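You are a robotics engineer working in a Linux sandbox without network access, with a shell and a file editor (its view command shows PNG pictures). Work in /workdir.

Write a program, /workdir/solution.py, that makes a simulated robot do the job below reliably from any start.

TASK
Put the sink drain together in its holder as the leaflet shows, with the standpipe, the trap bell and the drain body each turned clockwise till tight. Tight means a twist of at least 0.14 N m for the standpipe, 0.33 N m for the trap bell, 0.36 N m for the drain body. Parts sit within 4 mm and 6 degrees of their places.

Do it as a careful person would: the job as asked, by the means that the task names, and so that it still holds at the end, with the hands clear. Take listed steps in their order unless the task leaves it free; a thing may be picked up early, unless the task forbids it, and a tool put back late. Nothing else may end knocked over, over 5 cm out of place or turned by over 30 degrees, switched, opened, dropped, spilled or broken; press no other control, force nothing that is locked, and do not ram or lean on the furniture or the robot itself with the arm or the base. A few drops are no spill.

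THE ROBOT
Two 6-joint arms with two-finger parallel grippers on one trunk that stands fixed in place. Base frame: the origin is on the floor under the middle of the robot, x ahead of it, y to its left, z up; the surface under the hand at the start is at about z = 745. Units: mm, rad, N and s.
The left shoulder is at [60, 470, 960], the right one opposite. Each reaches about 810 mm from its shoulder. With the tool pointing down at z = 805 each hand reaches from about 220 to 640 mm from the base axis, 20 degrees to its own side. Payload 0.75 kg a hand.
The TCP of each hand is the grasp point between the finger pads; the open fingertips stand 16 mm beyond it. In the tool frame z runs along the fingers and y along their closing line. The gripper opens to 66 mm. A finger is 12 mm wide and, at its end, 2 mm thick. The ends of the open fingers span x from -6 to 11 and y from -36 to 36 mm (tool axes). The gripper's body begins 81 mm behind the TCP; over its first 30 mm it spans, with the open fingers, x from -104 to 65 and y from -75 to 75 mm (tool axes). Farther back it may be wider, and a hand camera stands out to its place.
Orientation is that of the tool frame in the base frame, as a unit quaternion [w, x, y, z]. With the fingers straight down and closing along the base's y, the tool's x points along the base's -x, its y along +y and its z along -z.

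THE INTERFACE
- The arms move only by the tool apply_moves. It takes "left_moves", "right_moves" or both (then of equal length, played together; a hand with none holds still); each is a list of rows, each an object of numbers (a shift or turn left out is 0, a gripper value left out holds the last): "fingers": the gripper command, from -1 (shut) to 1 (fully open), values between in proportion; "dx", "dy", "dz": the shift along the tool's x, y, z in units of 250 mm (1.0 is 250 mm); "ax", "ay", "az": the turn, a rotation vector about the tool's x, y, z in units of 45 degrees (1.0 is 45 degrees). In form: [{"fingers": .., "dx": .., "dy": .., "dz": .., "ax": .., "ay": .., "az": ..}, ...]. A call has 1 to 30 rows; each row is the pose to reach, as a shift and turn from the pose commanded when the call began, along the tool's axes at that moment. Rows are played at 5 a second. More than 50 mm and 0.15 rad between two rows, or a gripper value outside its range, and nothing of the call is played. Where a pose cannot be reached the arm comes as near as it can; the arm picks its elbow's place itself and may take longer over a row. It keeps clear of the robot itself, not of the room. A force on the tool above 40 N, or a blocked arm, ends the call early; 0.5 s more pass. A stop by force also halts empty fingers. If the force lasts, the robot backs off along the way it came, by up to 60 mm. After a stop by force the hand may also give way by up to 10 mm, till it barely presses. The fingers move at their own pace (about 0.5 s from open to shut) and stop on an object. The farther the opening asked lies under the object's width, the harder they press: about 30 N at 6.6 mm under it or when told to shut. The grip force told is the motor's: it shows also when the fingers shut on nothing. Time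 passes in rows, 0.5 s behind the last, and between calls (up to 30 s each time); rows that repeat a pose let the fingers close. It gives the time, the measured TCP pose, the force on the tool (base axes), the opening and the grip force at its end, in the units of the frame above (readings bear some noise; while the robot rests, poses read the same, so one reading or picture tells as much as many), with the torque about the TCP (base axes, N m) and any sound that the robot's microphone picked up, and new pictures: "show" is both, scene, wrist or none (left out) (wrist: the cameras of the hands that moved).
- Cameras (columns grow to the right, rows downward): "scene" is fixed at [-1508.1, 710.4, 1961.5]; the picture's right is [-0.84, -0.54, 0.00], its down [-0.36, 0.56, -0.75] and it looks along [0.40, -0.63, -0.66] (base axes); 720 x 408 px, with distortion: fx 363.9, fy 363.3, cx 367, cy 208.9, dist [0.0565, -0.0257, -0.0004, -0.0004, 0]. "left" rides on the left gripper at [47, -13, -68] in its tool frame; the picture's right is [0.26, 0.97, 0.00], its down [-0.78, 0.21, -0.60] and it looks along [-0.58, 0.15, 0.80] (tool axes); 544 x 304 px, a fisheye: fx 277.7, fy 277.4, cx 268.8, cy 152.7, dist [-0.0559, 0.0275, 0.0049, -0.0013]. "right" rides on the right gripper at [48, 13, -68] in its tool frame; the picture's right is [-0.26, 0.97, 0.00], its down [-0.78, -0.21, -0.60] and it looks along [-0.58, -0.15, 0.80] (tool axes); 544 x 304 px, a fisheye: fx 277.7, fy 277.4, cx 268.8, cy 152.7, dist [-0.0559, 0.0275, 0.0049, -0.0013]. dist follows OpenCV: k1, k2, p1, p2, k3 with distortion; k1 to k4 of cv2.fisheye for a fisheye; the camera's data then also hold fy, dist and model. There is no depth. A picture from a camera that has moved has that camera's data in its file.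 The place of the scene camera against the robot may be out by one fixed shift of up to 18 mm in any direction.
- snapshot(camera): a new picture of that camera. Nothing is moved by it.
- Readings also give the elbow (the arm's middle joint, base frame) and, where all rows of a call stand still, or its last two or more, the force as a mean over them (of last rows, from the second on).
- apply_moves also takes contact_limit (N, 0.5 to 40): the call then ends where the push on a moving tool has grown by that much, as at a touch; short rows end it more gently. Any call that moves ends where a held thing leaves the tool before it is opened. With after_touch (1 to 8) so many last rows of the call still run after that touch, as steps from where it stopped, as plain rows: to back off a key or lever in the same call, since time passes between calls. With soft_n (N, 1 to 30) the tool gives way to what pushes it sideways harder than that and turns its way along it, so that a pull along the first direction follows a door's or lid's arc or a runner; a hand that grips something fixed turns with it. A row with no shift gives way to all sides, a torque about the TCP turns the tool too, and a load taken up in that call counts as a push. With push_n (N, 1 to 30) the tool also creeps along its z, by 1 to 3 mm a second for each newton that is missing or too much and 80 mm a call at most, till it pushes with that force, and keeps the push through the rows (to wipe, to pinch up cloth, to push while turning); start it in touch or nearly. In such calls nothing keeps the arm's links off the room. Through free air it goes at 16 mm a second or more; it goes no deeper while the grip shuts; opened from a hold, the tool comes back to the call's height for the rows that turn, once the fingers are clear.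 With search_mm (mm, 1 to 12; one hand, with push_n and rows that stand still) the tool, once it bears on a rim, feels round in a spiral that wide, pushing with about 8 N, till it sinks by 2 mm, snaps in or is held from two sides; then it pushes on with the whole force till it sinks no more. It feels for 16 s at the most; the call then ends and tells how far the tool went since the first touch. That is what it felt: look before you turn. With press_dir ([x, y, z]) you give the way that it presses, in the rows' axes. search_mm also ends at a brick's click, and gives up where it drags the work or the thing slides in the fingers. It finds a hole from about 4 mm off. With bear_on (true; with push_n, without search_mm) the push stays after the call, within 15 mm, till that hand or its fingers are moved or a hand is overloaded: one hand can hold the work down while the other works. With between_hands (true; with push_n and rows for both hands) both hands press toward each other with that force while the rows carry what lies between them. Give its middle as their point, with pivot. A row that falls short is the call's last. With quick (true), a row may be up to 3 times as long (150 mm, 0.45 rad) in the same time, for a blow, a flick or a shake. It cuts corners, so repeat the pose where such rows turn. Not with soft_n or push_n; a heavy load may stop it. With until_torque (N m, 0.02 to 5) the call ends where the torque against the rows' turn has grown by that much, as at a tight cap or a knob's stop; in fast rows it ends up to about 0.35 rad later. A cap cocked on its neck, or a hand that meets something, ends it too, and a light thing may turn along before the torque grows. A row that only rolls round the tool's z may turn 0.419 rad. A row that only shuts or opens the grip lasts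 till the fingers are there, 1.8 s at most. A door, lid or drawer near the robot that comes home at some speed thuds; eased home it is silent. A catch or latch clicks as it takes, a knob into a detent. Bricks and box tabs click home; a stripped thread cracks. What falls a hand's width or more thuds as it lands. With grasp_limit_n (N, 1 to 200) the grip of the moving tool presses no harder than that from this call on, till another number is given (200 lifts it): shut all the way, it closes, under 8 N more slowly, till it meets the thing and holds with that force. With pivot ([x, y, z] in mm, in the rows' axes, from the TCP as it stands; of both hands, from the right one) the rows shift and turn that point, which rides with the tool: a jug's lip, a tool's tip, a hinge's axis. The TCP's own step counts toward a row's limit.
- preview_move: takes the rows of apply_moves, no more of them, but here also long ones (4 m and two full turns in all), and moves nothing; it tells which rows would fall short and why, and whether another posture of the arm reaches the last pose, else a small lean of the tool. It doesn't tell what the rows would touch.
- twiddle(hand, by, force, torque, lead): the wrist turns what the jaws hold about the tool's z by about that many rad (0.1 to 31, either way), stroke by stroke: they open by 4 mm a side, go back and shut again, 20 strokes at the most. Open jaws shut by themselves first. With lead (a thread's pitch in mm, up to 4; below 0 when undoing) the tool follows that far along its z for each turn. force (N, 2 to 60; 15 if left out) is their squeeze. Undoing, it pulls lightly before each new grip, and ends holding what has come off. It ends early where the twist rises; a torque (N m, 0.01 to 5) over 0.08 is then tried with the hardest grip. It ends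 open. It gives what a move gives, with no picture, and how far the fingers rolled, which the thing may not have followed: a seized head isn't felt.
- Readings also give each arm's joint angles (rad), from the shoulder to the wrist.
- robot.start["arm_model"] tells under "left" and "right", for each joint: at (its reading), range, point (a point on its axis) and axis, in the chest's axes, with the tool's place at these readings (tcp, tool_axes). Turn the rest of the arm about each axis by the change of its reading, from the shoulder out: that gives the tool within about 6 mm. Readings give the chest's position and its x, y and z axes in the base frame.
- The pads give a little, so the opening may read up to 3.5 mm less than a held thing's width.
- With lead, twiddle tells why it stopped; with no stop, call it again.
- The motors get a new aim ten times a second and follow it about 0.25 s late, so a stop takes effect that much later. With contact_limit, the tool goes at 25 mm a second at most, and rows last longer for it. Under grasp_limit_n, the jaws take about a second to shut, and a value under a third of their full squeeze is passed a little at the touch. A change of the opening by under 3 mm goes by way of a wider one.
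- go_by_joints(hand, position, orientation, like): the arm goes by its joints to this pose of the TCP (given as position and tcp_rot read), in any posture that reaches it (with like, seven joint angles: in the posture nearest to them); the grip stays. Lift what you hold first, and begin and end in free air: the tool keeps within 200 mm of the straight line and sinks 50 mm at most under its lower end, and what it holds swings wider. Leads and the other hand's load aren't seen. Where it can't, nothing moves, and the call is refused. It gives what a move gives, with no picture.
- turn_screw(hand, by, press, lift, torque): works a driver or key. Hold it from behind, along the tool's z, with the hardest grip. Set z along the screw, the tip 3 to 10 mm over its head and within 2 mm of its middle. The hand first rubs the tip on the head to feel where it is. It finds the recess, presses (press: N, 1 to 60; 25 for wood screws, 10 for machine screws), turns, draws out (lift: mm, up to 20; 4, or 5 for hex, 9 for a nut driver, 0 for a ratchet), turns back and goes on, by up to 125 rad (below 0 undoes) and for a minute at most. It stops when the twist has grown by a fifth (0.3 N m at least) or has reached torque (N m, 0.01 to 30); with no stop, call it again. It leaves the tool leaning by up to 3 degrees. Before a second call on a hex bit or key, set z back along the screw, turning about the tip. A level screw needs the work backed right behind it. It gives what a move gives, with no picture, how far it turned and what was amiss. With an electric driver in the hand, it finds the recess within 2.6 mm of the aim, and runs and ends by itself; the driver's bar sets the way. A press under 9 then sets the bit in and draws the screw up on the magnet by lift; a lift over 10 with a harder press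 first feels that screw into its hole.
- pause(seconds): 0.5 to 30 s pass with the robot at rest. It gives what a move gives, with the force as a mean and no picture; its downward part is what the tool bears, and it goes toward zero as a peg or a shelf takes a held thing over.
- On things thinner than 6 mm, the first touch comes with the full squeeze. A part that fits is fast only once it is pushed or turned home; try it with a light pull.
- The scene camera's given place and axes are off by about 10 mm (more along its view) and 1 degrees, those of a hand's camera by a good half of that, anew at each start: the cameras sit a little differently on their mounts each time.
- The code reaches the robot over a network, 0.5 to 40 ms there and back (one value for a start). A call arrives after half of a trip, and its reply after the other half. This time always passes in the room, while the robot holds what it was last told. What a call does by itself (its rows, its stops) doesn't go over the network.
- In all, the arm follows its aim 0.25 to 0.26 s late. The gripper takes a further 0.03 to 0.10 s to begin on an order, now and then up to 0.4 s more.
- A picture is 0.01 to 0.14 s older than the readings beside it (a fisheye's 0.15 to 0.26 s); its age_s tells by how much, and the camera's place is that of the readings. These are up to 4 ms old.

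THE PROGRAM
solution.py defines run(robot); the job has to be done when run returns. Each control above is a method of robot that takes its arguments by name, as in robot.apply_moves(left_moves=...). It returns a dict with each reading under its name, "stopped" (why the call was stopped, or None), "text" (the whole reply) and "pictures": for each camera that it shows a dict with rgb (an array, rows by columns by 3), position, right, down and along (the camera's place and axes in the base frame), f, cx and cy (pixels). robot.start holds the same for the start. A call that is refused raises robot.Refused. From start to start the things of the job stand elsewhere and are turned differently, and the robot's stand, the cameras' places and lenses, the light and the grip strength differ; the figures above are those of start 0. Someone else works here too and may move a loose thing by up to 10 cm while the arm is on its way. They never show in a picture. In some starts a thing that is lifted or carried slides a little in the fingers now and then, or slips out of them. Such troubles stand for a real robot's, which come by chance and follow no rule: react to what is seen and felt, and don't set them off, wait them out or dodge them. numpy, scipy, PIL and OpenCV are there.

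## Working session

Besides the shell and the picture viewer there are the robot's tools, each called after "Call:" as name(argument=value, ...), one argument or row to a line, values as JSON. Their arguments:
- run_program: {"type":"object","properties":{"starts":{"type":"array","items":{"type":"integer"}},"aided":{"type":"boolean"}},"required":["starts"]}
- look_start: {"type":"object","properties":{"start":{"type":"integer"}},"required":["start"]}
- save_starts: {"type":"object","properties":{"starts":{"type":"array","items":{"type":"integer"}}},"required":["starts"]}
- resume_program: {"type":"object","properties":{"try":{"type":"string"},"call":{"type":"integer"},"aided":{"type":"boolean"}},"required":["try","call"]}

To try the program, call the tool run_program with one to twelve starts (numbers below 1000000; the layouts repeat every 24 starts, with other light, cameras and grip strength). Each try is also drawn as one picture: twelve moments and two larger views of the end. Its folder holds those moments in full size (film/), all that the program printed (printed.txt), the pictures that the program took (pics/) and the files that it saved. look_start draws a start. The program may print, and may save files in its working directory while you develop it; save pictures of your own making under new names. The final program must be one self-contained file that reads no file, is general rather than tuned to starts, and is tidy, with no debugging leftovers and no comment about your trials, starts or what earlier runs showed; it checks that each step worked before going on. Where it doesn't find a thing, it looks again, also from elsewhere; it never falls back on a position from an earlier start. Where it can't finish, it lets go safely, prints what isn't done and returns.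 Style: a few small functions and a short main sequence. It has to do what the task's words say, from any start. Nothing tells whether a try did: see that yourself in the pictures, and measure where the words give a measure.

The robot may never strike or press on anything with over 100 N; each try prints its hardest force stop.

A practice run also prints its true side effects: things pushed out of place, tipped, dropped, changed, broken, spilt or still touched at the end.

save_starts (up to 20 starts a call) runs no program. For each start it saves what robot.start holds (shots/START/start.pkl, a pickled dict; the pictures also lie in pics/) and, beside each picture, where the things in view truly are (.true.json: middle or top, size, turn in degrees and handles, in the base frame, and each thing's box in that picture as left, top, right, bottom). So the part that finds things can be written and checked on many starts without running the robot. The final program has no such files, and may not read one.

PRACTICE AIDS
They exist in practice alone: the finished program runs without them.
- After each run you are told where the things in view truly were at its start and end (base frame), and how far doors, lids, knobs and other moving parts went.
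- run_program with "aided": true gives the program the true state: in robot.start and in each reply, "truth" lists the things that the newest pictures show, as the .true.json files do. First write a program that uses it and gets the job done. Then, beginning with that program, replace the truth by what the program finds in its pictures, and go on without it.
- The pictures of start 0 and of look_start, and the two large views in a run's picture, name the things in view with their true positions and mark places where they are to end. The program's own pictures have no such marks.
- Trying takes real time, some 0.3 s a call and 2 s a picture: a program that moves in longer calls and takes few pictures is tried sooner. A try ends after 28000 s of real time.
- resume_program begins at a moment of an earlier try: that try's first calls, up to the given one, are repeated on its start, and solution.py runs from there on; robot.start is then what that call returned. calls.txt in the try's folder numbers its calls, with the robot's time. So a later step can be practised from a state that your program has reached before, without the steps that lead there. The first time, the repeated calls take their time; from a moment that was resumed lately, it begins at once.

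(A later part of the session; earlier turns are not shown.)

```bash
cd /workdir; cat src/b_vision.py
```

```text
# ---------------------------------------------------------------- shapes

def block(xs, ys, zs):
    return np.array(list(product(xs, ys, zs)), float)


def arc(r, z, count=40, gap=0.0):
    """Points and tangents of a level circle that leaves a gap about its x axis."""
    a = gap + (2 * np.pi - 2 * gap) * (np.arange(count) + .5) / count
    return np.c_[r * np.cos(a), r * np.sin(a), z + 0 * a, -np.sin(a), np.cos(a), 0 * a]


def line(a, b, count=8):
    a, b = np.array(a, float), np.array(b, float)
    return np.c_[a + np.outer((np.arange(count) + .5) / count, b - a), np.tile((b - a) / norm(b - a), (count, 1))]


def flanks(r, low, high, eye, count=7):
    """The two outlines of an upright cylinder."""
    toward, half = np.arctan2(eye[1], eye[0]), np.arccos(min(1, r / norm(eye[:2])))
    return np.vstack([line([r * np.cos(a), r * np.sin(a), low], [r * np.cos(a), r * np.sin(a), high], count)
                      for a in (toward - half, toward + half)])


def disc(r, low, high, eye, count=40):
    """The outline of a thin disc; of a hole in it, with low and high swapped."""
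    edge = arc(r, high, count)
    edge[edge[:, :2] @ eye[:2] > r * r, 2] = low
    return edge


def holder_edges(eye):
    corners = np.array([(78, 68), (-78, 68), (-78, -68), (78, -68)])
    sides = list(zip(corners, np.roll(corners, 1, 0)))
    return ([line([*a, 10.7], [*b, 10.7], 16) for a, b in sides]
            + [line([*a, 0], [*b, 0], 12) for a, b in sides if (a + b) @ (2 * eye[:2] - a - b) > 6000]
            + [line([47, y, 33.5], [59, y, 33.5], 3) for y in (-14.6, 14.6)]
            + [arc(62, 33.5, 48, .3), arc(48, 33.5, 40, .4), arc(62, 10.7, 32, .4), arc(48, 11, 24, .5),
               flanks(62, 11, 33, eye, 3)])


def spout_edges(eye):
    eye = np.roll(eye, -1) - [0, 15, 0]
    end = arc(13.3, 82, 16)
    facing = [end, arc(10.5, 82, 12)] if eye[2] > 82 else [end[end[:, :2] @ eye[:2] > 177]]
    return [np.vstack([flanks(13.3, 54, 82, eye, 6), *facing])[:, [2, 0, 1, 5, 3, 4]] + [0, 0, 15, 0, 0, 0]]


POSTS = rad([45, 135, 225, 315])
POST_EDGES = [line(rot_z(a) @ [inner, y, low], rot_z(a) @ [outer, y, high], 2) for a in POSTS
              for y in (-4.1, 4.1) for inner, low, outer, high in ((24, 39.6, 30, 39.6), (30.6, 46, 34, 50.6))]


def cup_edges(eye):
    return [arc(45, 66), arc(42, 66), arc(54.2, 50), arc(10.9, 41, 12), arc(8.6, 41, 12), arc(45.8, 0, 30, .6),
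            flanks(45.8, 2, 46, eye), *spout_edges(eye), *POST_EDGES]


def pipe_edges(eye):
    return [arc(16.3, 44, 24), arc(12.2, 44, 20), arc(16.2, 0, 24), flanks(16.2, 0, 44, eye)]


def fin_edges(eye):
    return ([line([-19, y, 57.3], [19, y, 57.3]) for y in (-2.8, 2.8)]
            + [line([x, -3, 57.3], [x, 3, 57.3], 2) for x in (-19.3, 19.3)])


def bell_edges(eye):
    return [arc(28, 43, 36), arc(29.1, 0, 36), flanks(29.1, 0, 41, eye), *fin_edges(eye)]


def rest_edges(eye):
    return [line([-60, y, 0], [60, y, 0], 14) for y in (-33, -23, 23, 33)]


def gasket_edges(eye):
    return [disc(54.3, 0, 5, eye, 48), disc(46.9, 5, 0, eye, 48)]


def body_edges(eye):
    return [arc(59.9, 95, 48), arc(48.3, 95), arc(48.3, 82, 20), arc(54.8, 0), arc(54.8, 15.1, 30), flanks(46, 20, 76, eye, 10)]


def bar_edges(eye):
    return [line([-36, y, 36], [36, y, 36], 12) for y in (-1.5, 1.5)]


def basket_edges(eye):
    return [arc(46.1, 36, 44), arc(37.7, 36), *bar_edges(eye)]


def guard_edges(eye):
    return [disc(45.8, 1.1, 6.9, eye, 56), arc(9.5, 26.6, 20)]


PALE, DARK, RED, BLUE = (.33, .33, .33), (-.33, -.33, -.33), (1, -1, 0), (-1, 0, 1)
CUP_MARKS = [(PALE, [[rot_z(a) @ [r, side, 48] for side in (0, y)] for a in POSTS for r in (31, 34) for y in (-8, 8)]),
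             (PALE, [[(x, 0, 28), under] for x in (66, 72, 78) for under in ((x, 0, 0), (82, 0, 14))]),
             (BLUE, [[(x, 0, 22), (x, y, 15)] for x in (62, 68, 74, 80) for y in (-26, 26)])]
FIN_MARKS = [(PALE, [[top, (x, y, 51)] for x in (-18, -14, 14, 18) for y in (-3, 3) for top in ((x, 0, 58), (x, 3 * y, 43.3))])]
BAR_MARKS = [(PALE, [[(x, 0, 36), (x, y, 36)] for x in range(-33, 34, 6) for y in (-4, 4)])]


# ---------------------------------------------------------------- the things of the job

@dataclass
class Grip:
    """Where the fingers pinch a part."""
    radius: float  # from its axis
    height: float
    along: float  # the pinched spot's place on the fingers, beyond the TCP
    width: float  # what the opening then reads
    opening: float  # before and after
    lean: float = 45  # the most that the hand may lean, in degrees
    headings: tuple = range(0, 360, 10)  # of the hand against the part's x, in degrees
    ahead: float = 0  # of the part's axis, toward the heading


@dataclass(eq=False)
class Thing:
    name: str
    bulk: list  # rounded blocks that hold it, as (radius, top, half length, half width)
    tubes: list = ()  # its solid, as (inner radius, outer radius, bottom, top)
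    edges: callable = None  # the edges that an eye in the thing's frame may see
    face: tuple = None  # a ring on top that stands out: colour weights, inner and outer radius, height
    grip: Grip = None
    base: 'Thing' = None  # what it goes into
    levels: tuple = None  # its height over the table: clear of all, just over the fit, set in, turned tight
    key: callable = None  # the edges that tell how it is turned
    marks: list = ()  # colour weights, each with pairs of a high and a low spot, that tell it too
    folds: int = 2  # how often it looks the same in a full turn
    slack: float = np.pi  # by how much it may be turned otherwise than its goal
    pose: np.ndarray = None
    last: np.ndarray = None  # the spot of the table over which it was last handled
    turned: float = 0  # clockwise, since it was set in

    @property
    def hull(self):
        return np.vstack([arc(outer, z, 24)[:, :3] for _, outer, *ends in self.tubes for z in ends])

    def hides(self, points, eye, margin=-.5):
        """Which points it hides from the eye, all in its own frame."""
        ray, hidden = eye - points, np.zeros(len(points), bool)
        nearest = -(points[:, :2] * ray[:, :2]).sum(1) / (ray[:, :2] ** 2).sum(1)
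        for inner, outer, low, high in self.tubes:
            ends = np.sort(np.clip(([[low + .3], [high - .3]] - points[:, 2]) / ray[:, 2], 0, 1), 0)
            r = [norm(points[:, :2] + t[:, None] * ray[:, :2], axis=1) for t in (*ends, np.clip(nearest, *ends))]
            hidden |= (ends[1] > ends[0]) & (r[2] < outer + margin) & (np.maximum(r[0], r[1]) > inner - margin)
        return hidden


BETWEEN_RAILS = [h for h in range(0, 360, 10) if h % 180 not in (40, 50, 60, 70, 110, 120, 130, 140)]

HOLDER = Thing('holder', [(62, 34, 0, 0), (0, 11, 78, 68)], [(48, 62, 10, 33.5)], holder_edges)
REST = Thing('gasket rest', [(0, 12, 62, 33)])
CUP = Thing('trap cup', [(54, 66, 0, 0), (82, 28, 0, 0)], [(42, 45.5, 0, 66), (42, 54.2, 46, 50), (0, 43, 0, 30)], cup_edges,
            (np.add(PALE, BLUE), 42, 45, 66), Grip(43.5, 61, 9, 2.6, 22), HOLDER, (48, 39, 12, 12), spout_edges, CUP_MARKS, 1, 0)
PIPE = Thing('standpipe', [(17, 44, 0, 0)], [(0, 16.2, 0, 44)], pipe_edges,
             (PALE, 12.2, 16.3, 44), Grip(0, 35, 5, 31, 50, 40), CUP, (88, 58, 48, 42))
BELL = Thing('trap bell', [(29, 58, 0, 0)], [(0, 29, 0, 41), (0, 12, 41, 56)], bell_edges,
             (BLUE, 0, 28.4, 43), Grip(0, 36, 8, 57, 66), CUP, (96, 66, 54, 52), fin_edges, FIN_MARKS, slack=rad(20))
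GASKET = Thing('gasket', [(55, 5, 0, 0)], [(47, 54.3, 0, 5)], gasket_edges,
               (RED, 47, 54.3, 5), Grip(50.6, 4, 12, 6.4, 20, 50, BETWEEN_RAILS), CUP, (120, 81, 62, 62), rest_edges)
BODY = Thing('drain body', [(60, 95, 0, 0)], [(48.3, 60, 92, 95), (48.3, 52, 80, 92), (44, 46, 0, 80), (0, 54.8, 0, 15)],
             body_edges, (PALE, 48.4, 60, 95), Grip(54, 93, 8, 12, 30), CUP, (120, 84, 69, 67))
BASKET = Thing('strainer basket', [(46, 36, 0, 0)], [(0, 38, 0, 34)], basket_edges,
               (PALE, 37.7, 46.1, 36), Grip(0, 31, 9, 1.9, 20, 45, (0, 180), 10), BODY, (172, 134, 114, 114), bar_edges,
               BAR_MARKS, slack=0)
GUARD = Thing('splash guard', [(10, 27, 0, 0), (46, 8, 0, 0)], [(0, 9.3, 7, 26.6), (0, 45, 0, 7)], guard_edges,
              (DARK, 0, 45.8, 6.9), Grip(0, 20, 9, 18.4, 40), BODY, (174, 168, 150, 150))
FIN = Grip(0, 54, 9, 4.8, 30)
PARTS = [CUP, PIPE, BELL, GASKET, BODY, BASKET, GUARD]


def known(*but):
    """The things whose places are known, but for some."""
    return [thing for thing in (HOLDER, REST, *PARTS) if thing.pose is not None and thing not in but]


def clearance(points, things):
    """The least distance from the points to the things."""
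    least = 200.0
    for thing in things:
        p = apply(inv(thing.pose), points.reshape(-1, 3))
        for radius, top, *half in thing.bulk:
            aside = norm(np.maximum(abs(p[:, :2]) - half, 0), axis=1) - radius
            least = min(least, np.maximum(aside, abs(p[:, 2] - top / 2) - top / 2).min())
    return least


# ---------------------------------------------------------------- seeing

FINGER = np.array([(x, y, z) for z, back, front, thick in ((16.5, -3, 9, 2.5), (-42, -12, 25, 22), (-56, -15, 33, 30))
                   for x in (back, front) for y in (0, thick)])


def camera_pose(picture):
    axes = np.array([picture['right'], picture['down'], picture['along']]).T
    return pose(Rotation.from_matrix(axes).as_matrix(), picture['position'])


def sample(image, pixels):
    values = np.zeros(0)
    if len(pixels):
        values = cv2.remap(image, pixels.astype(np.float32).reshape(len(pixels), -1, 2), None, cv2.INTER_LINEAR)
    return values.reshape(pixels.shape[:-1] + image.shape[2:])


class View:
    """A hand camera's picture, with the posture that it was taken in."""

    def __init__(self, arm, picture):
        self.arm, self.q, self.lens = arm, arm.q, picture
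        self.image = picture['rgb'].astype(np.float32)
        self.slopes = [cv2.Sobel(cv2.GaussianBlur(self.image, (0, 0), 1.5), -1, *order) / 8 for order in ((1, 0), (0, 1))]
        self.camera = arm.tool @ arm.camera @ arm.model.mount
        self.free = np.zeros(self.image.shape[:2], np.uint8)
        self.free[3:-3, 22:-22] = 1
        self.cover(arm.tool, arm.width)

    def cover(self, tool, width):
        """Marks where the fingers of a hand block the picture."""
        for side in (1, -1):
            corners = apply(tool, (FINGER + [0, width / 2, 0]) * [1, side, 1])
            points = np.linspace(corners[:, None], corners[None], 6).reshape(-1, 3)
            hull = cv2.convexHull(self.project(points).astype(np.int32))
            cv2.fillConvexPoly(self.free, hull, 0)
            cv2.polylines(self.free, [hull], True, 0, 8 if self.arm.model is not self.arm.nominal else 36)

    def project(self, points):
        p, lens = apply(inv(self.camera), points), self.lens
        r = np.hypot(p[..., 0], p[..., 1]) + 1e-9
        angle = np.arctan2(r, p[..., 2])
        scale = angle * np.polyval([*lens['dist'][::-1], 1], angle ** 2) / r
        return p[..., :2] * scale[..., None] * [lens['f'], lens['fy']] + [lens['cx'], lens['cy']]

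    def sees(self, pixels):
        return sample(self.free, pixels) > 0

    def shows(self, thing, T, points):
        """Which points of a thing at a pose are in sight."""
        hidden = thing.hides(points, (inv(T) @ self.camera)[:3, 3])
        for other in known(thing):
            back = inv(other.pose)
            hidden |= other.hides(apply(back @ T, points), (back @ self.camera)[:3, 3], 1.5)
        return ~hidden & self.sees(self.project(apply(T, points)))

    def contrast(self, thing, T, tint, pairs):
        """How clearly the first spot of each pair in sight has more of the tint (-1 to 1)."""
        points = np.reshape(pairs, (-1, 3))
        pairs = points.reshape(-1, 2, 3)[self.shows(thing, T, points).reshape(-1, 2).all(1)]
        high, low = (np.log(sample(self.image, self.project(apply(T, pairs))) + 8) @ tint).T
        return np.tanh((high - low) / .15)

    def outline(self, thing, T, shape=None):
        """The thing's edge points that are in sight: in its frame, in the picture, and their normals there."""
        edges = np.vstack((shape or thing.edges)((inv(T) @ self.camera)[:3, 3]))
        edges = edges[self.shows(thing, T, edges[:, :3])]
        pixels = self.project(apply(T, edges[:, :3]))
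        along = self.project(apply(T, edges[:, :3] + .1 * edges[:, 3:])) - pixels
        return edges[:, :3], pixels, along[:, ::-1] * [1, -1] / (norm(along, axis=1)[:, None] + 1e-9)

    def snap(self, pixels, normals, span):
        """The best edge within a span along each normal: its offset and how clear it is (0 to 1)."""
        s = np.arange(-span - 1, span + 1.1, .5)
        across = normals[:, None, None, ::-1] * [1, -1] * np.array([-1.5, 0, 1.5])[:, None]
        colours = sample(self.image, pixels[:, None, None] + s[:, None, None] * normals[:, None, None] + across).mean(2)
        g = norm(colours[:, 2:] - colours[:, :-2], axis=2)
        peaks = (g[:, 1:-1] >= g[:, 2:]) & (g[:, 1:-1] > g[:, :-2])
        best = (peaks * np.sqrt(g[:, 1:-1]) * np.exp(-(s[2:-2] / span) ** 2)).argmax(1)
        a, b, c = (g[np.arange(len(g)), best + k] for k in range(3))
        offset = s[best + 2] + np.clip(.25 * (a - c) / np.minimum(a - 2 * b + c, -1e-6), -.5, .5)
        return offset, np.clip((b - 1.5) / 6, 0, 1) * peaks.any(1)

    def agreement(self, pixels, normals):
        """How well the picture's edges run along the given ones at each pixel (-1 to 1)."""
        gx, gy = (sample(slope, pixels) for slope in self.slopes)
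        nx, ny = normals[..., :1], normals[..., 1:]
        on, off = norm(gx * nx + gy * ny, axis=-1), norm(gy * nx - gx * ny, axis=-1)
        return (on - 1.5 * off) / (on + 1.5 * off + 3.5) * self.sees(pixels)


@dataclass
class Fit:
    pose: np.ndarray
    information: np.ndarray  # of a small shift and turn in the thing's frame
    quality: float  # the share of its visible outline that lies on edges
    count: int

    @property
    def score(self):
        return self.quality * self.count / (self.count + 40)

    @property
    def good(self):
        return self.count > 20 and self.quality > .55


def fit(thing, T, views, spread, spans=(6, 4, 3, 2, 2)):
    """Pulls a thing's outline onto the pictures' edges, starting at a pose that is off by about the spread."""
    start, prior, small = T, np.diag(1 / np.square(spread)), np.array([.1, .1, .1, .001, .001, .001])
    for span in spans:
        rows = [np.zeros((0, 8))]
        for view in views:
            points, pixels, normals = view.outline(thing, T)
            J = [((view.project(apply(T @ from_vec(v), points)) - pixels) * normals).sum(1) for v in np.diag(small)]
            rows.append(np.c_[np.transpose(J) / small, *view.snap(pixels, normals, span)])
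        rows = np.vstack(rows)
        J, offset, clear, step = rows[:, :6], rows[:, 6], rows[:, 7], np.zeros(6)
        for scale in (.7, .5, .35):
            weight = clear / (1 + ((offset - J @ step) / (scale * span)) ** 2) ** 2
            information = J.T * weight @ J
            step = np.linalg.solve(information + prior, J.T * weight @ offset - prior @ to_vec(inv(start) @ T))
        T = T @ from_vec(step)
    return Fit(T, information, (clear * (abs(offset - J @ step) < .9)).sum() / max(len(J), 1), len(J))


def best_turn(part, T, views, turns):
    """The pose turned about its axis so that the part's spout, fin or bar agrees best with the pictures."""
    def score(turn):
        signs = [[view.agreement(*view.outline(part, T @ spin(turn), part.key)[1:]) for view in views],
                 *([view.contrast(part, T @ spin(turn), *marks) for view in views] for marks in part.marks)]
        return sum(sign.sum() / (len(sign) + 10) for sign in map(np.concatenate, signs))
    return T @ spin(max(turns, key=score)) if part.key else T


def face_spots(part, views, level, count=3):
    """The places over the table, best first, where the pictures show a ring like the part's face."""
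    tint, inner, outer, height = part.face
    grid = HOLDER.pose[:3, 3] + np.moveaxis(np.mgrid[-300:330:2, -520:480:2, 0:1][..., 0], 0, -1) + [0, 0, level]
    k = np.mgrid[-66:67:2, -66:67:2]
    r = np.hypot(*k) + 1e-6
    ring = sum(sign * np.exp(-((r - R) / 1.5) ** 2) / R for sign, R in ((1, inner), (-1, outer)) if R)
    ring, total, seen = ring / abs(ring).sum(), 0, .6
    for view in views:
        pixels = view.project(grid + [0, 0, height])
        free = cv2.erode(view.sees(pixels).astype(np.float32), np.ones((3, 3)))
        slope = np.array(np.gradient(cv2.GaussianBlur(sample(np.log(view.image + 12) @ tint, pixels), (0, 0), .6)))
        slope *= free / (norm(slope, axis=0) + .06)
        total += sum(cv2.filter2D(slope[i], -1, ring * k[i] / r) for i in (0, 1))
        seen += cv2.filter2D(free, -1, abs(ring))
    score, spots = (total / seen).ravel(), grid.reshape(-1, 3)
    for other in known(part, REST):
        score[norm(spots[:, :2] - other.pose[:2, 3], axis=1) < other.bulk[0][0]] = 0
    for _ in range(count):
        best = score.argmax()
        yield score[best], spots[best]
        score[norm(spots - spots[best], axis=1) < 25] = 0


def turned_fit(part, T, views, spread):
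    """Fits a part, turns it the way that it lies, and fits it again."""
    T = best_turn(part, fit(part, T, views, spread).pose, views, rad(np.arange(0, 360 / part.folds, 4)))
    return fit(part, T, views, spread, (4, 3, 2, 2))


def standing(part, views):
    """Fits of a part where it may stand upright."""
    levels = (0, REST.bulk[0][1]) if part is GASKET else (0,)
    spots = [spot for level in levels for spot in face_spots(part, views, level)]
    for score, spot in sorted(spots, key=lambda item: -item[0]):
        if score > .2:
            yield turned_fit(part, shift(*spot), views, [4, 4, .02, .0001, .0001, .001])


def fallen(part, views):
    """Fits of a part where it may lie or lean, square by square round the place where it was lost."""
    squares = part.last + block(range(-180, 181, 60), range(-180, 181, 60), [0])
    moves, centred = block(range(-30, 31, 4), range(-30, 31, 4), [0]), shift(z=-part.bulk[0][1] / 2)
    for square in sorted(squares, key=lambda square: norm(square - part.last)):
        view = max(views, key=lambda v: v.sees(v.project(square + 2 * moves)).mean() - norm(v.camera[:3, 3] - square) / 1500)
        props = [thing.pose[2, 3] + thing.bulk[0][1] - TABLE for thing in known(part)
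                 if norm(thing.pose[:2, 3] - square[:2]) < thing.bulk[-1][0] + part.bulk[0][0] + 60]
        tilts, tries = [(0, 1), (88, 24)] + [(15, 6), (30, 12), (60, 16)] * bool(props), []
        for R in (rot_z(2 * np.pi * k / count) @ rot_y(rad(tilt)) for tilt, count in tilts for k in range(count)):
            for height in np.arange(0, max(props, default=1), 25):
                middle = square + [0, 0, height - apply(pose(R) @ centred, part.hull)[:, 2].min()]
                T = pose(R, middle) @ centred
                _, pixels, normals = view.outline(part, T)
                if len(pixels) > 20:
                    steps = view.project(middle + moves) - view.project(middle)
                    scores = view.agreement(pixels + steps[:, None], normals).sum(1) / (len(pixels) + 30)
                    tries.append((scores.max(), shift(*moves[scores.argmax()]) @ T))
        for _, T in sorted(tries, key=lambda item: -item[0])[:4]:
            for some in [view], views:
                T = fit(part, T, some, [10, 10, 15, .2, .2, .001], (8, 6, 4, 3)).pose
            found = turned_fit(part, T, views, [4, 4, 4, .1, .1, .001])
            hull = apply(found.pose, part.hull)
            lies = abs(hull[:, 2].min() - TABLE) < 5 and not rad(5) < tilt_of(found.pose) < rad(76)
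            if found.good and (lies or clearance(hull, known(part)) < 4):
                yield found


def likeness(part, found, views):
    """How much a fit looks like the part, by its outline and its colour."""
    tint, inner, outer, height = part.face
    on = apply(found.pose, arc((inner + outer) / 2, height - 1, 16)[:, :3] if inner else arc(2, part.bulk[0][1] - 4, 4)[:, :3])
    around, stands_out = on.mean(0) + arc(outer + 40, 0, 16)[:, :3], [0]
    for view in views:
        if view.sees(view.project(on)).mean() > .7:
            a, b = (np.median(np.log(sample(view.image, view.project(points)) + 12) @ tint) for points in (on, around))
            stands_out.append(np.tanh((a - b) / .25))
    return found.score + .2 * np.mean(stands_out)


def search(part, views):
    """The pose of a loose part, or None if the pictures don't show it."""
    best, most = None, .55
    for found in chain(standing(part, views), fallen(part, views) if part.last is not None else ()):
        score = likeness(part, found, views)
        log('  search', part.name, score, found.quality, found.count, found.pose[:3, 3], np.degrees(tilt_of(found.pose)))
        if score > most:
            best, most = best_turn(part, found.pose, views, rad(np.arange(-20, 21))), score
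        if most > .8:
            break
    return best
```

```bash
cd /workdir; cat src/d_plan.py; cat final.py main.py
```

```text
# ---------------------------------------------------------------- planning

GRIPPER = np.vstack([block((-28, 0, 32), np.linspace(-75, 75, 9), (-76, -108)),
                     block((45, 65), (-30, -10, 10, 30), (-58, -76, -95)),
                     block((-104, -75, -50), (-22, 0, 22), (-92, -130)),
                     block((-30, 30), (-30, 30), (-140, -180, -220))])


def hand_points(width):
    finger = np.vstack([*np.linspace(FINGER[:4], FINGER[4:8], 5), FINGER[8:]]) + [0, width / 2, 0]
    return np.vstack([GRIPPER, finger, finger * [1, -1, 1]])


def bearing(arm, point):
    return np.arctan2(*(point - arm.model.shoulder)[1::-1])


def beside(T, part):
    """The things round a place, without the part and what stands on that very spot."""
    return [thing for thing in known(part) if norm(thing.pose[:2, 3] - T[:2, 3]) > 20]


def grasp(grip, heading, lean, side):
    """The tool's pose in a part's frame; side tells whether the rim is pinched on the left (1) or right (-1)."""
    R = leaning(heading, lean)
    return pose(R, rot_z(heading) @ [grip.ahead, side * grip.radius, grip.height] - R @ [3, 0, grip.along])


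def room(arm, T, above, points, around):
    """How comfortable a tool pose and its approach are, by what is left of reach and clearance; or minus infinity."""
    if arm.model.inverse(above, 4.5) is None or arm.model.inverse(T, 4.5) is None:
        return -np.inf
    points = np.array([apply(T, points), apply(above, points)])
    gap = min(clearance(points, around), points[:, :len(GRIPPER), 2].min() - TABLE, points[..., 0].min() - TRUNK)
    spare = 600 - norm(above[:3, 3] - arm.model.hand * above[:3, 2] - arm.model.shoulder)
    askance = abs(wrap(yaw_of(T) + np.pi - bearing(arm, T[:3, 3])))
    return -np.inf if gap < 3 else min(gap, 25) + .6 * min(spare, 20) - 4 * askance - 40 * (askance > 1.6)


def ratings(arm, part, T, grasps, rise, grip):
    """The comfort of each grasp on the part at a pose."""
    points, around = hand_points(grip.opening), beside(T, part)
    return np.array([room(arm, T @ G, T @ shift(z=rise) @ G, points, around) for G in grasps])


@dataclass
class Plan:
    """A way to take a part somewhere: the arm, the tool's pose in the part's frame, and where the part will end."""
    score: float
    arm: Arm
    grasp: np.ndarray
    goal: np.ndarray


def plan(arms, part, start, goal, rise):
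    """The best way to take a part from one pose to another with a single grip, or None."""
    grip, plans = part.grip, []
    takes, puts = rad(grip.headings), rad(np.arange(0, 360, 10))
    turns = puts - takes[:, None]
    allowed = abs(wrap(turns * part.folds)) / part.folds <= part.slack + .01
    leans = np.arange(15, grip.lean + 1, 5) if tilt_of(start) < .3 else np.arange(-55, 56, 10)
    for arm, lean, side in product(arms, rad(leans), (1, -1) if grip.radius else (0,)):
        grasps = [grasp(grip, heading, lean, side) for heading in takes]
        scores = np.where(allowed, ratings(arm, part, start, grasps, 40, grip)[:, None] - 30 * abs(lean - .45), -np.inf)
        if np.isfinite(scores).any():
            scores += ratings(arm, part, goal, [grasp(grip, heading, lean, side) for heading in puts], rise, grip)
            i, k = np.unravel_index(scores.argmax(), scores.shape)
            plans.append(Plan(scores[i, k], arm, grasps[i], goal @ spin(turns[i, k])))
    return max((p for p in plans if np.isfinite(p.score)), key=lambda p: p.score, default=None)


def free_spots(part, near):
    """The places on the table round the holder that have room for the part, the nearest to a point first."""
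    spots = [HOLDER.pose[:3, 3] + [x, y, 0] for x in range(-150, 61, 15) for y in range(-260, 261, 20)]
    spots = [spot for spot in spots if clearance(spot + [0, 0, 1], known(part)) > part.bulk[-1][0] + 16]
    return sorted(spots, key=lambda spot: norm(spot - near))


def relay(arms, part, goal, rise):
    """A plan to a free spot on the table, from which the part can be taken on to its goal."""
    options = []
    for spot, turn in product(free_spots(part, (HOLDER.pose + part.pose)[:3, 3] / 2 - [80, 0, 0]),
                              rad([0, 60, -60, 120, -120, 180]) if part.slack < 1 else (0,)):
        between = pose(rot_z(yaw_of(goal) + turn), spot)
        first = plan(arms, part, part.pose, between, 40)
        second = first and plan(arms, part, first.goal, goal, rise)
        if second:
            options.append((min(first.score, second.score), first))
        if len(options) > 4:
            break
    if not options:
        raise Failure(f'no hand can take the {part.name} to its place')
    return max(options, key=lambda option: option[0])[1]


def sweep(arms, part, most):
    """The arm, first grasp and angle of the best clockwise stroke on a part."""
    grip, options = part.grip, []
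    for arm, lean, side in product(arms, rad(np.arange(0, grip.lean + 1, 5)), (1, -1) if grip.radius else (0,)):
        headings = bearing(arm, part.pose[:3, 3]) - yaw_of(part.pose) + rad(np.arange(85, -86, -5))
        grasps = [grasp(grip, heading, lean, side) for heading in headings]
        scores = ratings(arm, part, part.pose, grasps, 28, grip)
        for count in range(9, most // 5 + 2):
            worst = np.lib.stride_tricks.sliding_window_view(scores, count).min(1)
            angle = rad(5 * (count - 1))
            options.append((worst.max() + 30 * angle - 40 * lean, arm, grasps[worst.argmax()], angle))
    best = max(options, key=lambda option: option[0])
    if not np.isfinite(best[0]):
        raise Failure(f'no hand can turn the {part.name}')
    return best[1:]


# ---------------------------------------------------------------- moving about

def raised(arm, T, z):
    """The pose lifted to a height, and drawn toward the shoulder if that is needed to reach it."""
    T = shift(z=max(0, z - T[2, 3])) @ T
    wrist = T[:3, 3] - arm.model.hand * T[:3, 2] - arm.model.shoulder
    over = max(0, norm(wrist[:2]) - np.sqrt(601 ** 2 - wrist[2] ** 2))
    return shift(*(-over * wrist[:2] / norm(wrist[:2]))) @ T


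def crossing(arm, T, width):
    """The two ends of the lowest way across to a pose that clears everything; an empty hand stays over all parts."""
    points, floor, options = hand_points(max(arm.width, width or 0)), TABLE + BODY.bulk[0][1], []
    if arm.load:
        hull = np.vstack([arc(radius, z, 16) for radius, top, *_ in arm.load.bulk for z in (-8, top)])
        points, floor = np.vstack([points, apply(arm.held, hull[:, :3])]), TABLE
    for z in np.arange(min(arm.aim[2, 3], T[2, 3], 930), 1080, 15):
        ends = raised(arm, arm.aim, z), raised(arm, T, z)
        a, b = (arm.model.inverse(end) for end in ends)
        if a is not None and b is not None:
            swept = np.array([apply(arm.model.forward(q), points) for q in np.linspace(a, b, 25)])
            options.append((min(clearance(swept, known()), swept[..., 2].min() - floor, 20), -z, ends))
            if options[-1][0] == 20:
                break
    if not options:
        raise Failure(f'the {arm.side} arm finds no way to {T[:3, 3].round()}')
    return max(options, key=lambda option: option[:2])[2]


def travel(arm, T, width=None):
    """Goes up, across and down to a pose."""
    for _ in range(2):
        start, end = crossing(arm, T, width)
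        if norm(start - arm.aim) > 1:
            arm.line(start, 15)
        if arm.drifted:
            arm.reset()
        if arm.swing(end, width=width) and (norm(end - T) < 1 or arm.line(T, 15)):
            return
    raise Failure(f'the {arm.side} arm was stopped on its way to {T[:3, 3].round()}')


def park(*arms):
    for arm in arms:
        if norm(arm.tool[:3, 3] - parking(arm)[:3, 3]) > 30:
            travel(arm, parking(arm), 66)


def watch(arm, busy, target):
    """Brings the free hand to where it sees the target past the busy hand."""
    other, options = apply(busy.tool, hand_points(busy.width)), []
    for distance, swing in product(range(230, 360, 40), (0, -25, 25, -50, 50)):
        T = viewpoint(arm, target, distance, rad(swing), rad(30), floor=max(TABLE + 120, target[2] + 30))
        eye = (T @ arm.camera)[:3, 3]
        apart = cdist(apply(T, hand_points(66)), other).min()
        sight = cdist(np.linspace(target, eye, 20), other[:len(GRIPPER)]).min()
        options.append((5 * min(apart, 75) + 3 * min(sight, 55) - .3 * norm(eye - target) - .1 * abs(swing), T))
    travel(arm, max(options, key=lambda option: option[0])[1], 66)


# ---------------------------------------------------------------- the job

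def run(robot):
    arms, to_do = [Arm(robot, 'left'), Arm(robot, 'right')], list(PARTS)
    for thing in HOLDER, REST, *PARTS:
        thing.pose = thing.last = None
    try:
        calibrate(arms)
        for part in PARTS:
            install(arms, part)
            if part in TIGHTENING:
                tighten(arms, part)
            to_do.remove(part)
        print('The drain is put together.')
    except (Failure, robot.Refused) as trouble:
        print(f'Not done: {", ".join(part.name for part in to_do)}. Reason: {trouble}.')
    with suppress(robot.Refused):
        empty_hands(arms)
import traceback, time
def run(robot):
    LOGFILE[0] = open('log.txt', 'w')
    robot = Counting(robot)
    steps = [(f, p) for p in PARTS for f in ((install, tighten) if p in (PIPE, BELL, BODY) else (install,))]
    try:
        if CKPT:
            arms, extra = restore(robot); first = extra['step']
        else:
            arms = [Arm(robot, 'left'), Arm(robot, 'right')]; first = 0
            calibrate(arms); align()
            survey(arms, PARTS, 1)
        for k, (f, p) in list(enumerate(steps))[first:]:
            checkpoint('%d_%s' % (k, f.__name__), arms, step=k)
            DEV['peek'] = [p.name, CUP.name] if f is tighten and p is BODY and TRUTH and PEEK else None
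            log('STEP', k, f.__name__, p.name, 'cpu', time.process_time())
            f(arms, p)
        park(*arms)
        print('done', robot.n, 'cpu %.0f' % time.process_time())
    except Exception as e:
        log(traceback.format_exc()); print('FAILED', robot.n, repr(e)[:200])
PEEK = False
```

```bash
cd /workdir; cat src/e_task.py
```

```text
# ---------------------------------------------------------------- looking at the work

OVERVIEWS = [(290, 1070, -8, (210, 100, -10)), (380, 1000, 0, (260, 150, 40)), (230, 980, 10, (250, 120, 0))]


def survey(arms, parts, rounds):
    """Finds the loose parts in so many rounds of pictures from high up, and in more from elsewhere if one is missing."""
    views = []
    for arm in arms if parts[0].last is not None else ():
        park(*arms)
        with suppress(Failure):
            travel(arm, viewpoint(arm, parts[0].last, 290), 66)
            views.append(arm.look())
    park(*arms)
    for part in parts:
        part.pose = None
    for count, (x, z, lean, offsets) in enumerate(OVERVIEWS, 1):
        for arm in arms:
            for y in HOLDER.pose[1, 3] + np.sign(arm.model.shoulder[1]) * np.array(offsets):
                arm.swing(raised(arm, pose(leaning(0, rad(lean)), [x, y, z]), z), width=66)
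                views.append(arm.look())
            arm.swing(parking(arm))
        if parts[0].last is not None: stash('again', views, *parts)  # DEVONLY
        for part in sorted(parts, key=lambda part: (part.last is not None, -np.prod(part.bulk[0][:2]))):
            if part.pose is None and count >= min(rounds, len(OVERVIEWS)):
                part.pose = search(part, views)
                note('survey', part, part.pose)
        if GASKET in parts and GASKET.pose is not None and abs(GASKET.pose[2, 3] - TABLE - REST.bulk[0][1]) < 3:
            REST.pose = upright(GASKET.pose, TABLE)
        if all(part.pose is not None for part in parts):
            return
    stash('lost', views, *parts)


def anchored(view):
    """The view, with its camera put right by where it sees the holder."""
    found = fit(HOLDER, HOLDER.pose, [view], [1.5, 1.5, 1, .003, .003, .003])
    log('  anchor', view.arm.side, found.quality, found.count, deg(to_vec(inv(HOLDER.pose) @ found.pose)))
    if found.good:
        view.camera = HOLDER.pose @ inv(found.pose) @ view.camera
    return view


def nudges(T, pivot, heights, tilts, swivels=(0,)):
    """A pose at several heights, also swivelled and tipped to all sides about a point."""
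    turns = [(0, 0, a) for a in swivels] + [rot_z(a) @ [tilt, 0, 0] for tilt in tilts for a in rad(range(0, 360, 45))]
    return [shift(*pivot) @ from_vec([0, 0, z, *turn]) @ shift(*-pivot) @ T for turn in turns for z in heights]


def locate(part, guesses, views, tilt):
    """The best fit of a part from some guesses; the farther a fit lies from the first guess, the better it must be."""
    def merit(found):
        away = to_vec(inv(guesses[0] @ top) @ found.pose @ top)
        return found.score - .003 * norm(away[:3]) - .25 * norm(away[3:5])

    top, spread = shift(z=part.bulk[0][1]), np.array([4, 4, 3, tilt, tilt, .08 if part is CUP else .001])
    fits = [fit(part, guesses[0], views, spread / 3, (3, 2, 2))]
    for T in guesses:
        fits.append(fit(part, T, views, spread, (9, 6, 4, 3, 2, 2)))
        if fits[-1].score > .66:
            break
    return max(fits, key=merit)


def at_rest(part, guesses, views, tilt):
    """The best fit of a part that is not held, with a close look at its fin or bar."""
    found = locate(part, guesses, views, tilt)
    if part in (BELL, BASKET):
        found.pose = best_turn(part, found.pose, views, rad(np.arange(-12, 12.1, .75)))
    return found


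def inspect(arms, part):
    """Each hand looks down on a part in the holder, and notes where it and its base are."""
    top = part.pose[:3, 3] + [0, 0, part.bulk[0][1]]
    for distance, swing in (190, 0), (160, .5), (160, -.5):
        views = []
        for arm in sorted(arms, key=lambda arm: norm(arm.tool[:3, 3] - top)):
            park(arms[arms[0] is arm])
            travel(arm, viewpoint(arm, top, distance, swing), 66)
            views.append(anchored(arm.look()))
        stash('inspect', views, part)
        if part.base is not HOLDER:
            base = fit(part.base, part.base.pose, views, [1.5, 1.5, 1.5, .02, .02, .001])
            part.base.pose = base.pose if base.good else part.base.pose
            note('base', part.base, base.pose, base)
        found = at_rest(part, nudges(part.pose, part.pose[:3, 3], (0, 5, 10, 15), (.15,)), views, .05)
        note('inspect', part, found.pose, found)
        show('inspect', views, (part, found.pose))
        if found.good:
            part.pose = found.pose
            return
    raise Failure(f'the {part.name} is not seen in the holder')


def seated(part, level):
    """Whether the part sits in its base, at that height over the table."""
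    miss = (part.pose - goal_of(part, level))[:3, 3]
    askew = part.slack == 0 and abs(wrap(yaw_of(inv(HOLDER.pose) @ part.pose) * part.folds)) / part.folds > rad(4.5)
    log('  seated?', part.name, miss[:3], np.degrees(tilt_of(part.pose)), askew)
    return norm(miss[:2]) < 3.5 and abs(miss[2]) < 3 and tilt_of(part.pose) < rad(4) and not askew


# ---------------------------------------------------------------- carrying

def nearest(arms):
    return min(arms, key=lambda arm: norm(arm.model.shoulder - HOLDER.pose[:3, 3]))


def goal_of(part, level):
    return pose(HOLDER.pose[:3, :3], [*part.base.pose[:2, 3], TABLE + level])


def pinch(arm, T, above, part, grip):
    """Comes down to a pose and shuts the fingers on a part."""
    arm.settle(above, 2)
    arm.grip = grip
    if arm.line(T, 6):
        arm.settle(T)
        log('  at', deg(to_vec(inv(T) @ arm.tool)))
        arm.fingers(0)
        log('  shut', arm.width, arm.reply[arm.side + '_grip_force'], deg(to_vec(inv(T) @ arm.tool)), arm.twist)
    if not arm.holds():
        raise Failure(f'the fingers get no hold of the {part.name}')


def let_go(arm):
    opening, arm.grip, arm.load = arm.grip.opening, None, None
    arm.fingers(opening)
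    arm.goal = arm.q
    arm.line(raised(arm, arm.tool, arm.tool[2, 3] + 28), 7)
    if arm.drifted:
        arm.reset()


def take(way, part):
    """Looks at the part from close by, and picks it up if it still is where it was."""
    arm, start, views = way.arm, part.pose, []
    part.last = upright(start, TABLE)[:3, 3]
    heading = yaw_of(start @ way.grasp) + np.pi - bearing(arm, start[:3, 3])
    travel(arm, viewpoint(arm, apply(start, np.array([0, 0, part.bulk[0][1]])), 170, wrap(heading), .2), 66)
    for _ in range(2):
        views.append(arm.look())
        found = at_rest(part, [part.pose], views, .004 if tilt_of(start) < .02 else .04)
        last = fit(part, found.pose, views[-1:], [1, 1, 1, .004, .004, .001], (3, 2))
        note('near', part, found.pose, found, last.quality, last.count)
        show('near', views[-1:], (part, found.pose))
        if not found.good or last.quality < .45 or norm(found.pose[:3, 3] - start[:3, 3]) > 12:
            raise Failure(f'the {part.name} is not where it was')
        part.pose = found.pose
        if len(views) == 1:
            travel(arm, part.pose @ shift(z=30) @ way.grasp, part.grip.opening)
    pinch(arm, part.pose @ way.grasp, part.pose @ shift(z=22) @ way.grasp, part, part.grip)
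    arm.load, arm.held, part.pose, part.turned = part, inv(way.grasp), None, 0
    arm.line(raised(arm, arm.aim, arm.aim[2, 3] + 30), 6)


def measure_load(arm, other):
    """Notes how the carried part sits in the fingers, as both hands' cameras see it."""
    part, own, across = arm.load, arm.look(), other.look()
    across.cover(arm.tool, arm.width)
    pinched = apply(arm.tool, np.array([3, 0, part.grip.along]))
    guesses = nudges(arm.tool @ arm.held, pinched, (0, -4, -8, 4), (.12, .24), (0, .07, -.07) if part.grip.radius else (0,))
    found = locate(part, guesses, [own, anchored(across)], .08)
    note('held', part, found.pose, found, arm.width, deg(to_vec(inv(guesses[0]) @ found.pose)))
    show('held', [own, across], (part, found.pose))
    if found.good:
        arm.held = inv(arm.tool) @ found.pose


def press_in(arm, T):
    """Lowers the held part to a little under its seat, circling if it stands on a rim; tells whether it got there."""
    low = shift(z=-3) @ T
    arm.line(low, 3, free=False)
    for radius in 2, 4, None:
        log('  pressed', (arm.tool - T)[:3, 3], arm.reply[arm.side + '_ft_force'])
        if arm.tool[2, 3] < T[2, 3] + 2 or arm.drifted or not radius:
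            break
        arm.trace([*(shift(radius * np.cos(a), radius * np.sin(a)) @ low for a in np.arange(0, 7, .45)), low], free=False)
    return arm.tool[2, 3] < T[2, 3] + 2


def put(arm, other, goal, clear, mouth):
    """Carries the held part over its goal, measures it there and sets it in."""
    part, over = arm.load, shift(z=mouth) @ goal
    travel(arm, shift(z=clear) @ goal @ inv(arm.held))
    watch(other, arm, goal[:3, 3] + [0, 0, clear])
    for _ in range(3):
        measure_load(arm, other)
        arm.line(over @ inv(arm.held), 5)
        arm.settle(over @ inv(arm.held), 1.5)
        measure_load(arm, other)
        arm.settle(over @ inv(arm.held), .7)
        log('  mouth', deg(to_vec(inv(over) @ arm.tool @ arm.held)))
        if part is GASKET or press_in(arm, goal @ inv(arm.held)):
            part.pose, part.last = goal, upright(goal, TABLE)[:3, 3]
            return let_go(arm)
        arm.line(shift(z=8) @ over @ inv(arm.held), 5)
        if arm.drifted:
            arm.reset()
    raise Failure(f'the {part.name} does not go in')


def set_aside(arm):
    """Stands what the hand carries on a free spot of the table."""
    part, G = arm.load, inv(arm.held)
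    for spot in free_spots(part, arm.tool[:3, 3]):
        grasps = [spin(turn) @ G for turn in rad(np.arange(0, 360, 15))]
        scores = ratings(arm, part, shift(*spot), grasps, 40, part.grip)
        if scores.max() > 10:
            T = shift(*spot) @ grasps[scores.argmax()]
            travel(arm, shift(z=35) @ T)
            arm.line(T, 4, free=False)
            part.last = spot
            return


def empty_hands(arms):
    """Puts down and lets go whatever the hands hold."""
    for arm in sorted(arms, key=lambda arm: arm.grip is not None):
        with suppress(Failure):
            if arm.load:
                set_aside(arm)
        with suppress(Failure):
            if arm.grip:
                let_go(arm)
            park(arm)


def move(arms, part):
    """Takes a part to its place, or to a spot on the table if one grip won't do."""
    clear, mouth, seat, _ = part.levels
    goal = goal_of(part, seat)
    if part is BELL:  # so that its fin ends up pointing along the nearer arm
        goal = pose(rot_z(bearing(nearest(arms), goal[:3, 3]) + rad(100)), goal[:3, 3])
    direct = plan(arms, part, part.pose, goal, clear - seat)
    way = direct or relay(arms, part, goal, clear - seat)
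    log('PLAN', part.name, way.arm.side, bool(direct), way.score, way.goal[:3, 3], np.degrees([tilt_of(way.grasp), yaw_of(inv(part.pose) @ way.goal)]))
    park(*arms)
    take(way, part)
    put(way.arm, arms[arms[0] is way.arm], way.goal, *((clear - seat, mouth - seat) if direct else (35, 10)))


def install(arms, part):
    """Moves a part till it is seen to sit in its place; after any mishap the loose parts are looked for anew."""
    for attempt in range(9):
        try:
            if part.pose is None:
                survey(arms, PARTS[PARTS.index(part):], 1 + attempt // 2)
            if part.pose is None:
                break
            if norm(part.pose[:2, 3] - part.base.pose[:2, 3]) < 10:
                inspect(arms, part)
                if seated(part, part.levels[2]):
                    return
            move(arms, part)
        except Failure as trouble:
            print(f'Trying again: {trouble}.')
            log('TROUBLE', trouble, DEV['robot'].n)
            empty_hands(arms)
            part.pose = None
    raise Failure(f'the {part.name} is not found, or does not get into its place')


# ---------------------------------------------------------------- turning

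def strokes(arms, part, most):
    """Grips a part in the holder again and again; gives the arm each time, and the angle that its stroke may have."""
    park(*arms)
    part.pose = upright(part.pose, np.clip(part.pose[2, 3], *np.add(TABLE, part.levels[:1:-1])))
    arm, G, angle = sweep(arms, part, most)
    first, height = part.pose @ G, part.pose[2, 3]
    log('SWEEP', part.name, arm.side, np.degrees([tilt_of(G), wrap(yaw_of(first) + np.pi - bearing(arm, first[:3, 3])), angle]))
    travel(arm, shift(z=28) @ first, part.grip.opening)
    for _ in range(30):
        T = shift(z=part.pose[2, 3] - height) @ first
        above = shift(z=28) @ T
        back = wrap(yaw_of(arm.tool @ inv(above)))
        if abs(back) > .1:
            arm.trace([*circling(above, part.pose[:3, 3], back)[::-1], above])
        pinch(arm, T, above, part, part.grip)
        yield arm, angle
        let_go(arm)
    raise Failure(f'the {part.name} does not get tight')


def turn(arm, part, angle, lead=0.0, centre=None, **options):
    """Turns the gripped part clockwise, down a thread with that lead a turn, and notes how far the hand went."""
    before, sink = arm.tool, lead / (2 * np.pi)
    centre = part.pose[:3, 3] if centre is None else centre
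    arm.trace(circling(shift(z=-2 * (lead > 0)) @ arm.aim, centre, -angle, sink * angle), free=False, **options)
    went = -yaw_of(arm.tool @ inv(before))
    part.pose = upright(part.pose @ spin(-went), max(TABLE + part.levels[3], part.pose[2, 3] - sink * went))
    part.turned += went
    log('  turn', np.degrees([angle, went]), apply(arm.tool @ inv(before), centre) - centre, arm.drifted, arm.width, arm.twist, peek(arm))


def wring(arm, part, done, centre=None):
    """Turns on in small steps till the sign of tightness shows, and lets go."""
    for _ in range(15):
        turn(arm, part, rad(4), centre=centre)
        if done():
            return let_go(arm)
    raise Failure(f'the {part.name} does not get tight')


def tighten_pipe(arms):
    """Three turns bring the standpipe to its seat; short strokes follow till it has held against two in a row."""
    firm = 0
    for arm, most in strokes(arms, PIPE, 120):
        left, idle, twists = rad(1075) - PIPE.turned, arm.twist, [0]
        if left > rad(10):
            turn(arm, PIPE, min(left, most), 2, until_torque=.17)
        for _ in range(5 if left <= rad(10) or arm.drifted else 0):
            turn(arm, PIPE, rad(4))
            twists.append(arm.twist - idle)
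        firm = firm + 1 if max(twists) > .16 else 0
        if firm > 1 and PIPE.turned > rad(1105):
            return let_go(arm)


def tighten_bell(arms):
    """A quarter turn by its round side, then on by its fin till that forces the jaws apart."""
    for arm, most in strokes(arms, BELL, 100) if BELL.turned < rad(80) else ():
        turn(arm, BELL, min(most, rad(90) - BELL.turned), 8)
        if BELL.turned >= rad(80):
            let_go(arm)
            break
    inspect(arms, BELL)
    park(*arms)
    arm, BELL.pose = nearest(arms), upright(BELL.pose, TABLE + BELL.levels[3])
    heading = np.pi * (np.cos(yaw_of(BELL.pose) - bearing(arm, BELL.pose[:3, 3])) < 0)
    lean = max(rad(np.arange(10, 46, 5)), key=lambda lean: -20 * lean + ratings(
        arm, BELL, BELL.pose, [grasp(FIN, heading - on, lean, 0) for on in rad([0, 20, 40])], 28, FIN).min())
    T = BELL.pose @ grasp(FIN, heading, lean, 0)
    travel(arm, shift(z=28) @ T, FIN.opening)
    pinch(arm, T, shift(z=28) @ T, BELL, FIN)
    wring(arm, BELL, lambda: arm.width > FIN.width + (3 if arm.twist > .55 else 9) and arm.twist > .3)


def tighten_body(arms):
    """Half a turn by its rim till it resists; the last twist is about the pinch, so that nothing is pushed over."""
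    for arm, most in strokes(arms, BODY, 130):
        left, idle = most - rad(20), arm.twist
        while left > rad(2):
            step = np.clip(rad(168) - BODY.turned, rad(3), left)
            turn(arm, BODY, step, 4 * (step > rad(10)))
            left -= step
            if BODY.turned > rad(150) and arm.twist > max(.3, idle + .2):
                width = arm.width
                return wring(arm, BODY, lambda: arm.twist > .6 or arm.width > width + 5, arm.tool[:3, 3])


TIGHTENING = {PIPE: tighten_pipe, BELL: tighten_bell, BODY: tighten_body}


def tighten(arms, part):
    """Turns a part till it is tight and is seen to sit right."""
    for _ in range(3):
        try:
            TIGHTENING[part](arms)
            inspect(arms, part)
            if seated(part, part.levels[3]):
                return
        except Failure as trouble:
            print(f'Trying again: {trouble}.')
            log('TROUBLE', trouble, DEV['robot'].n)
            empty_hands(arms)
    raise Failure(f'the {part.name} does not get tight in its place')
```

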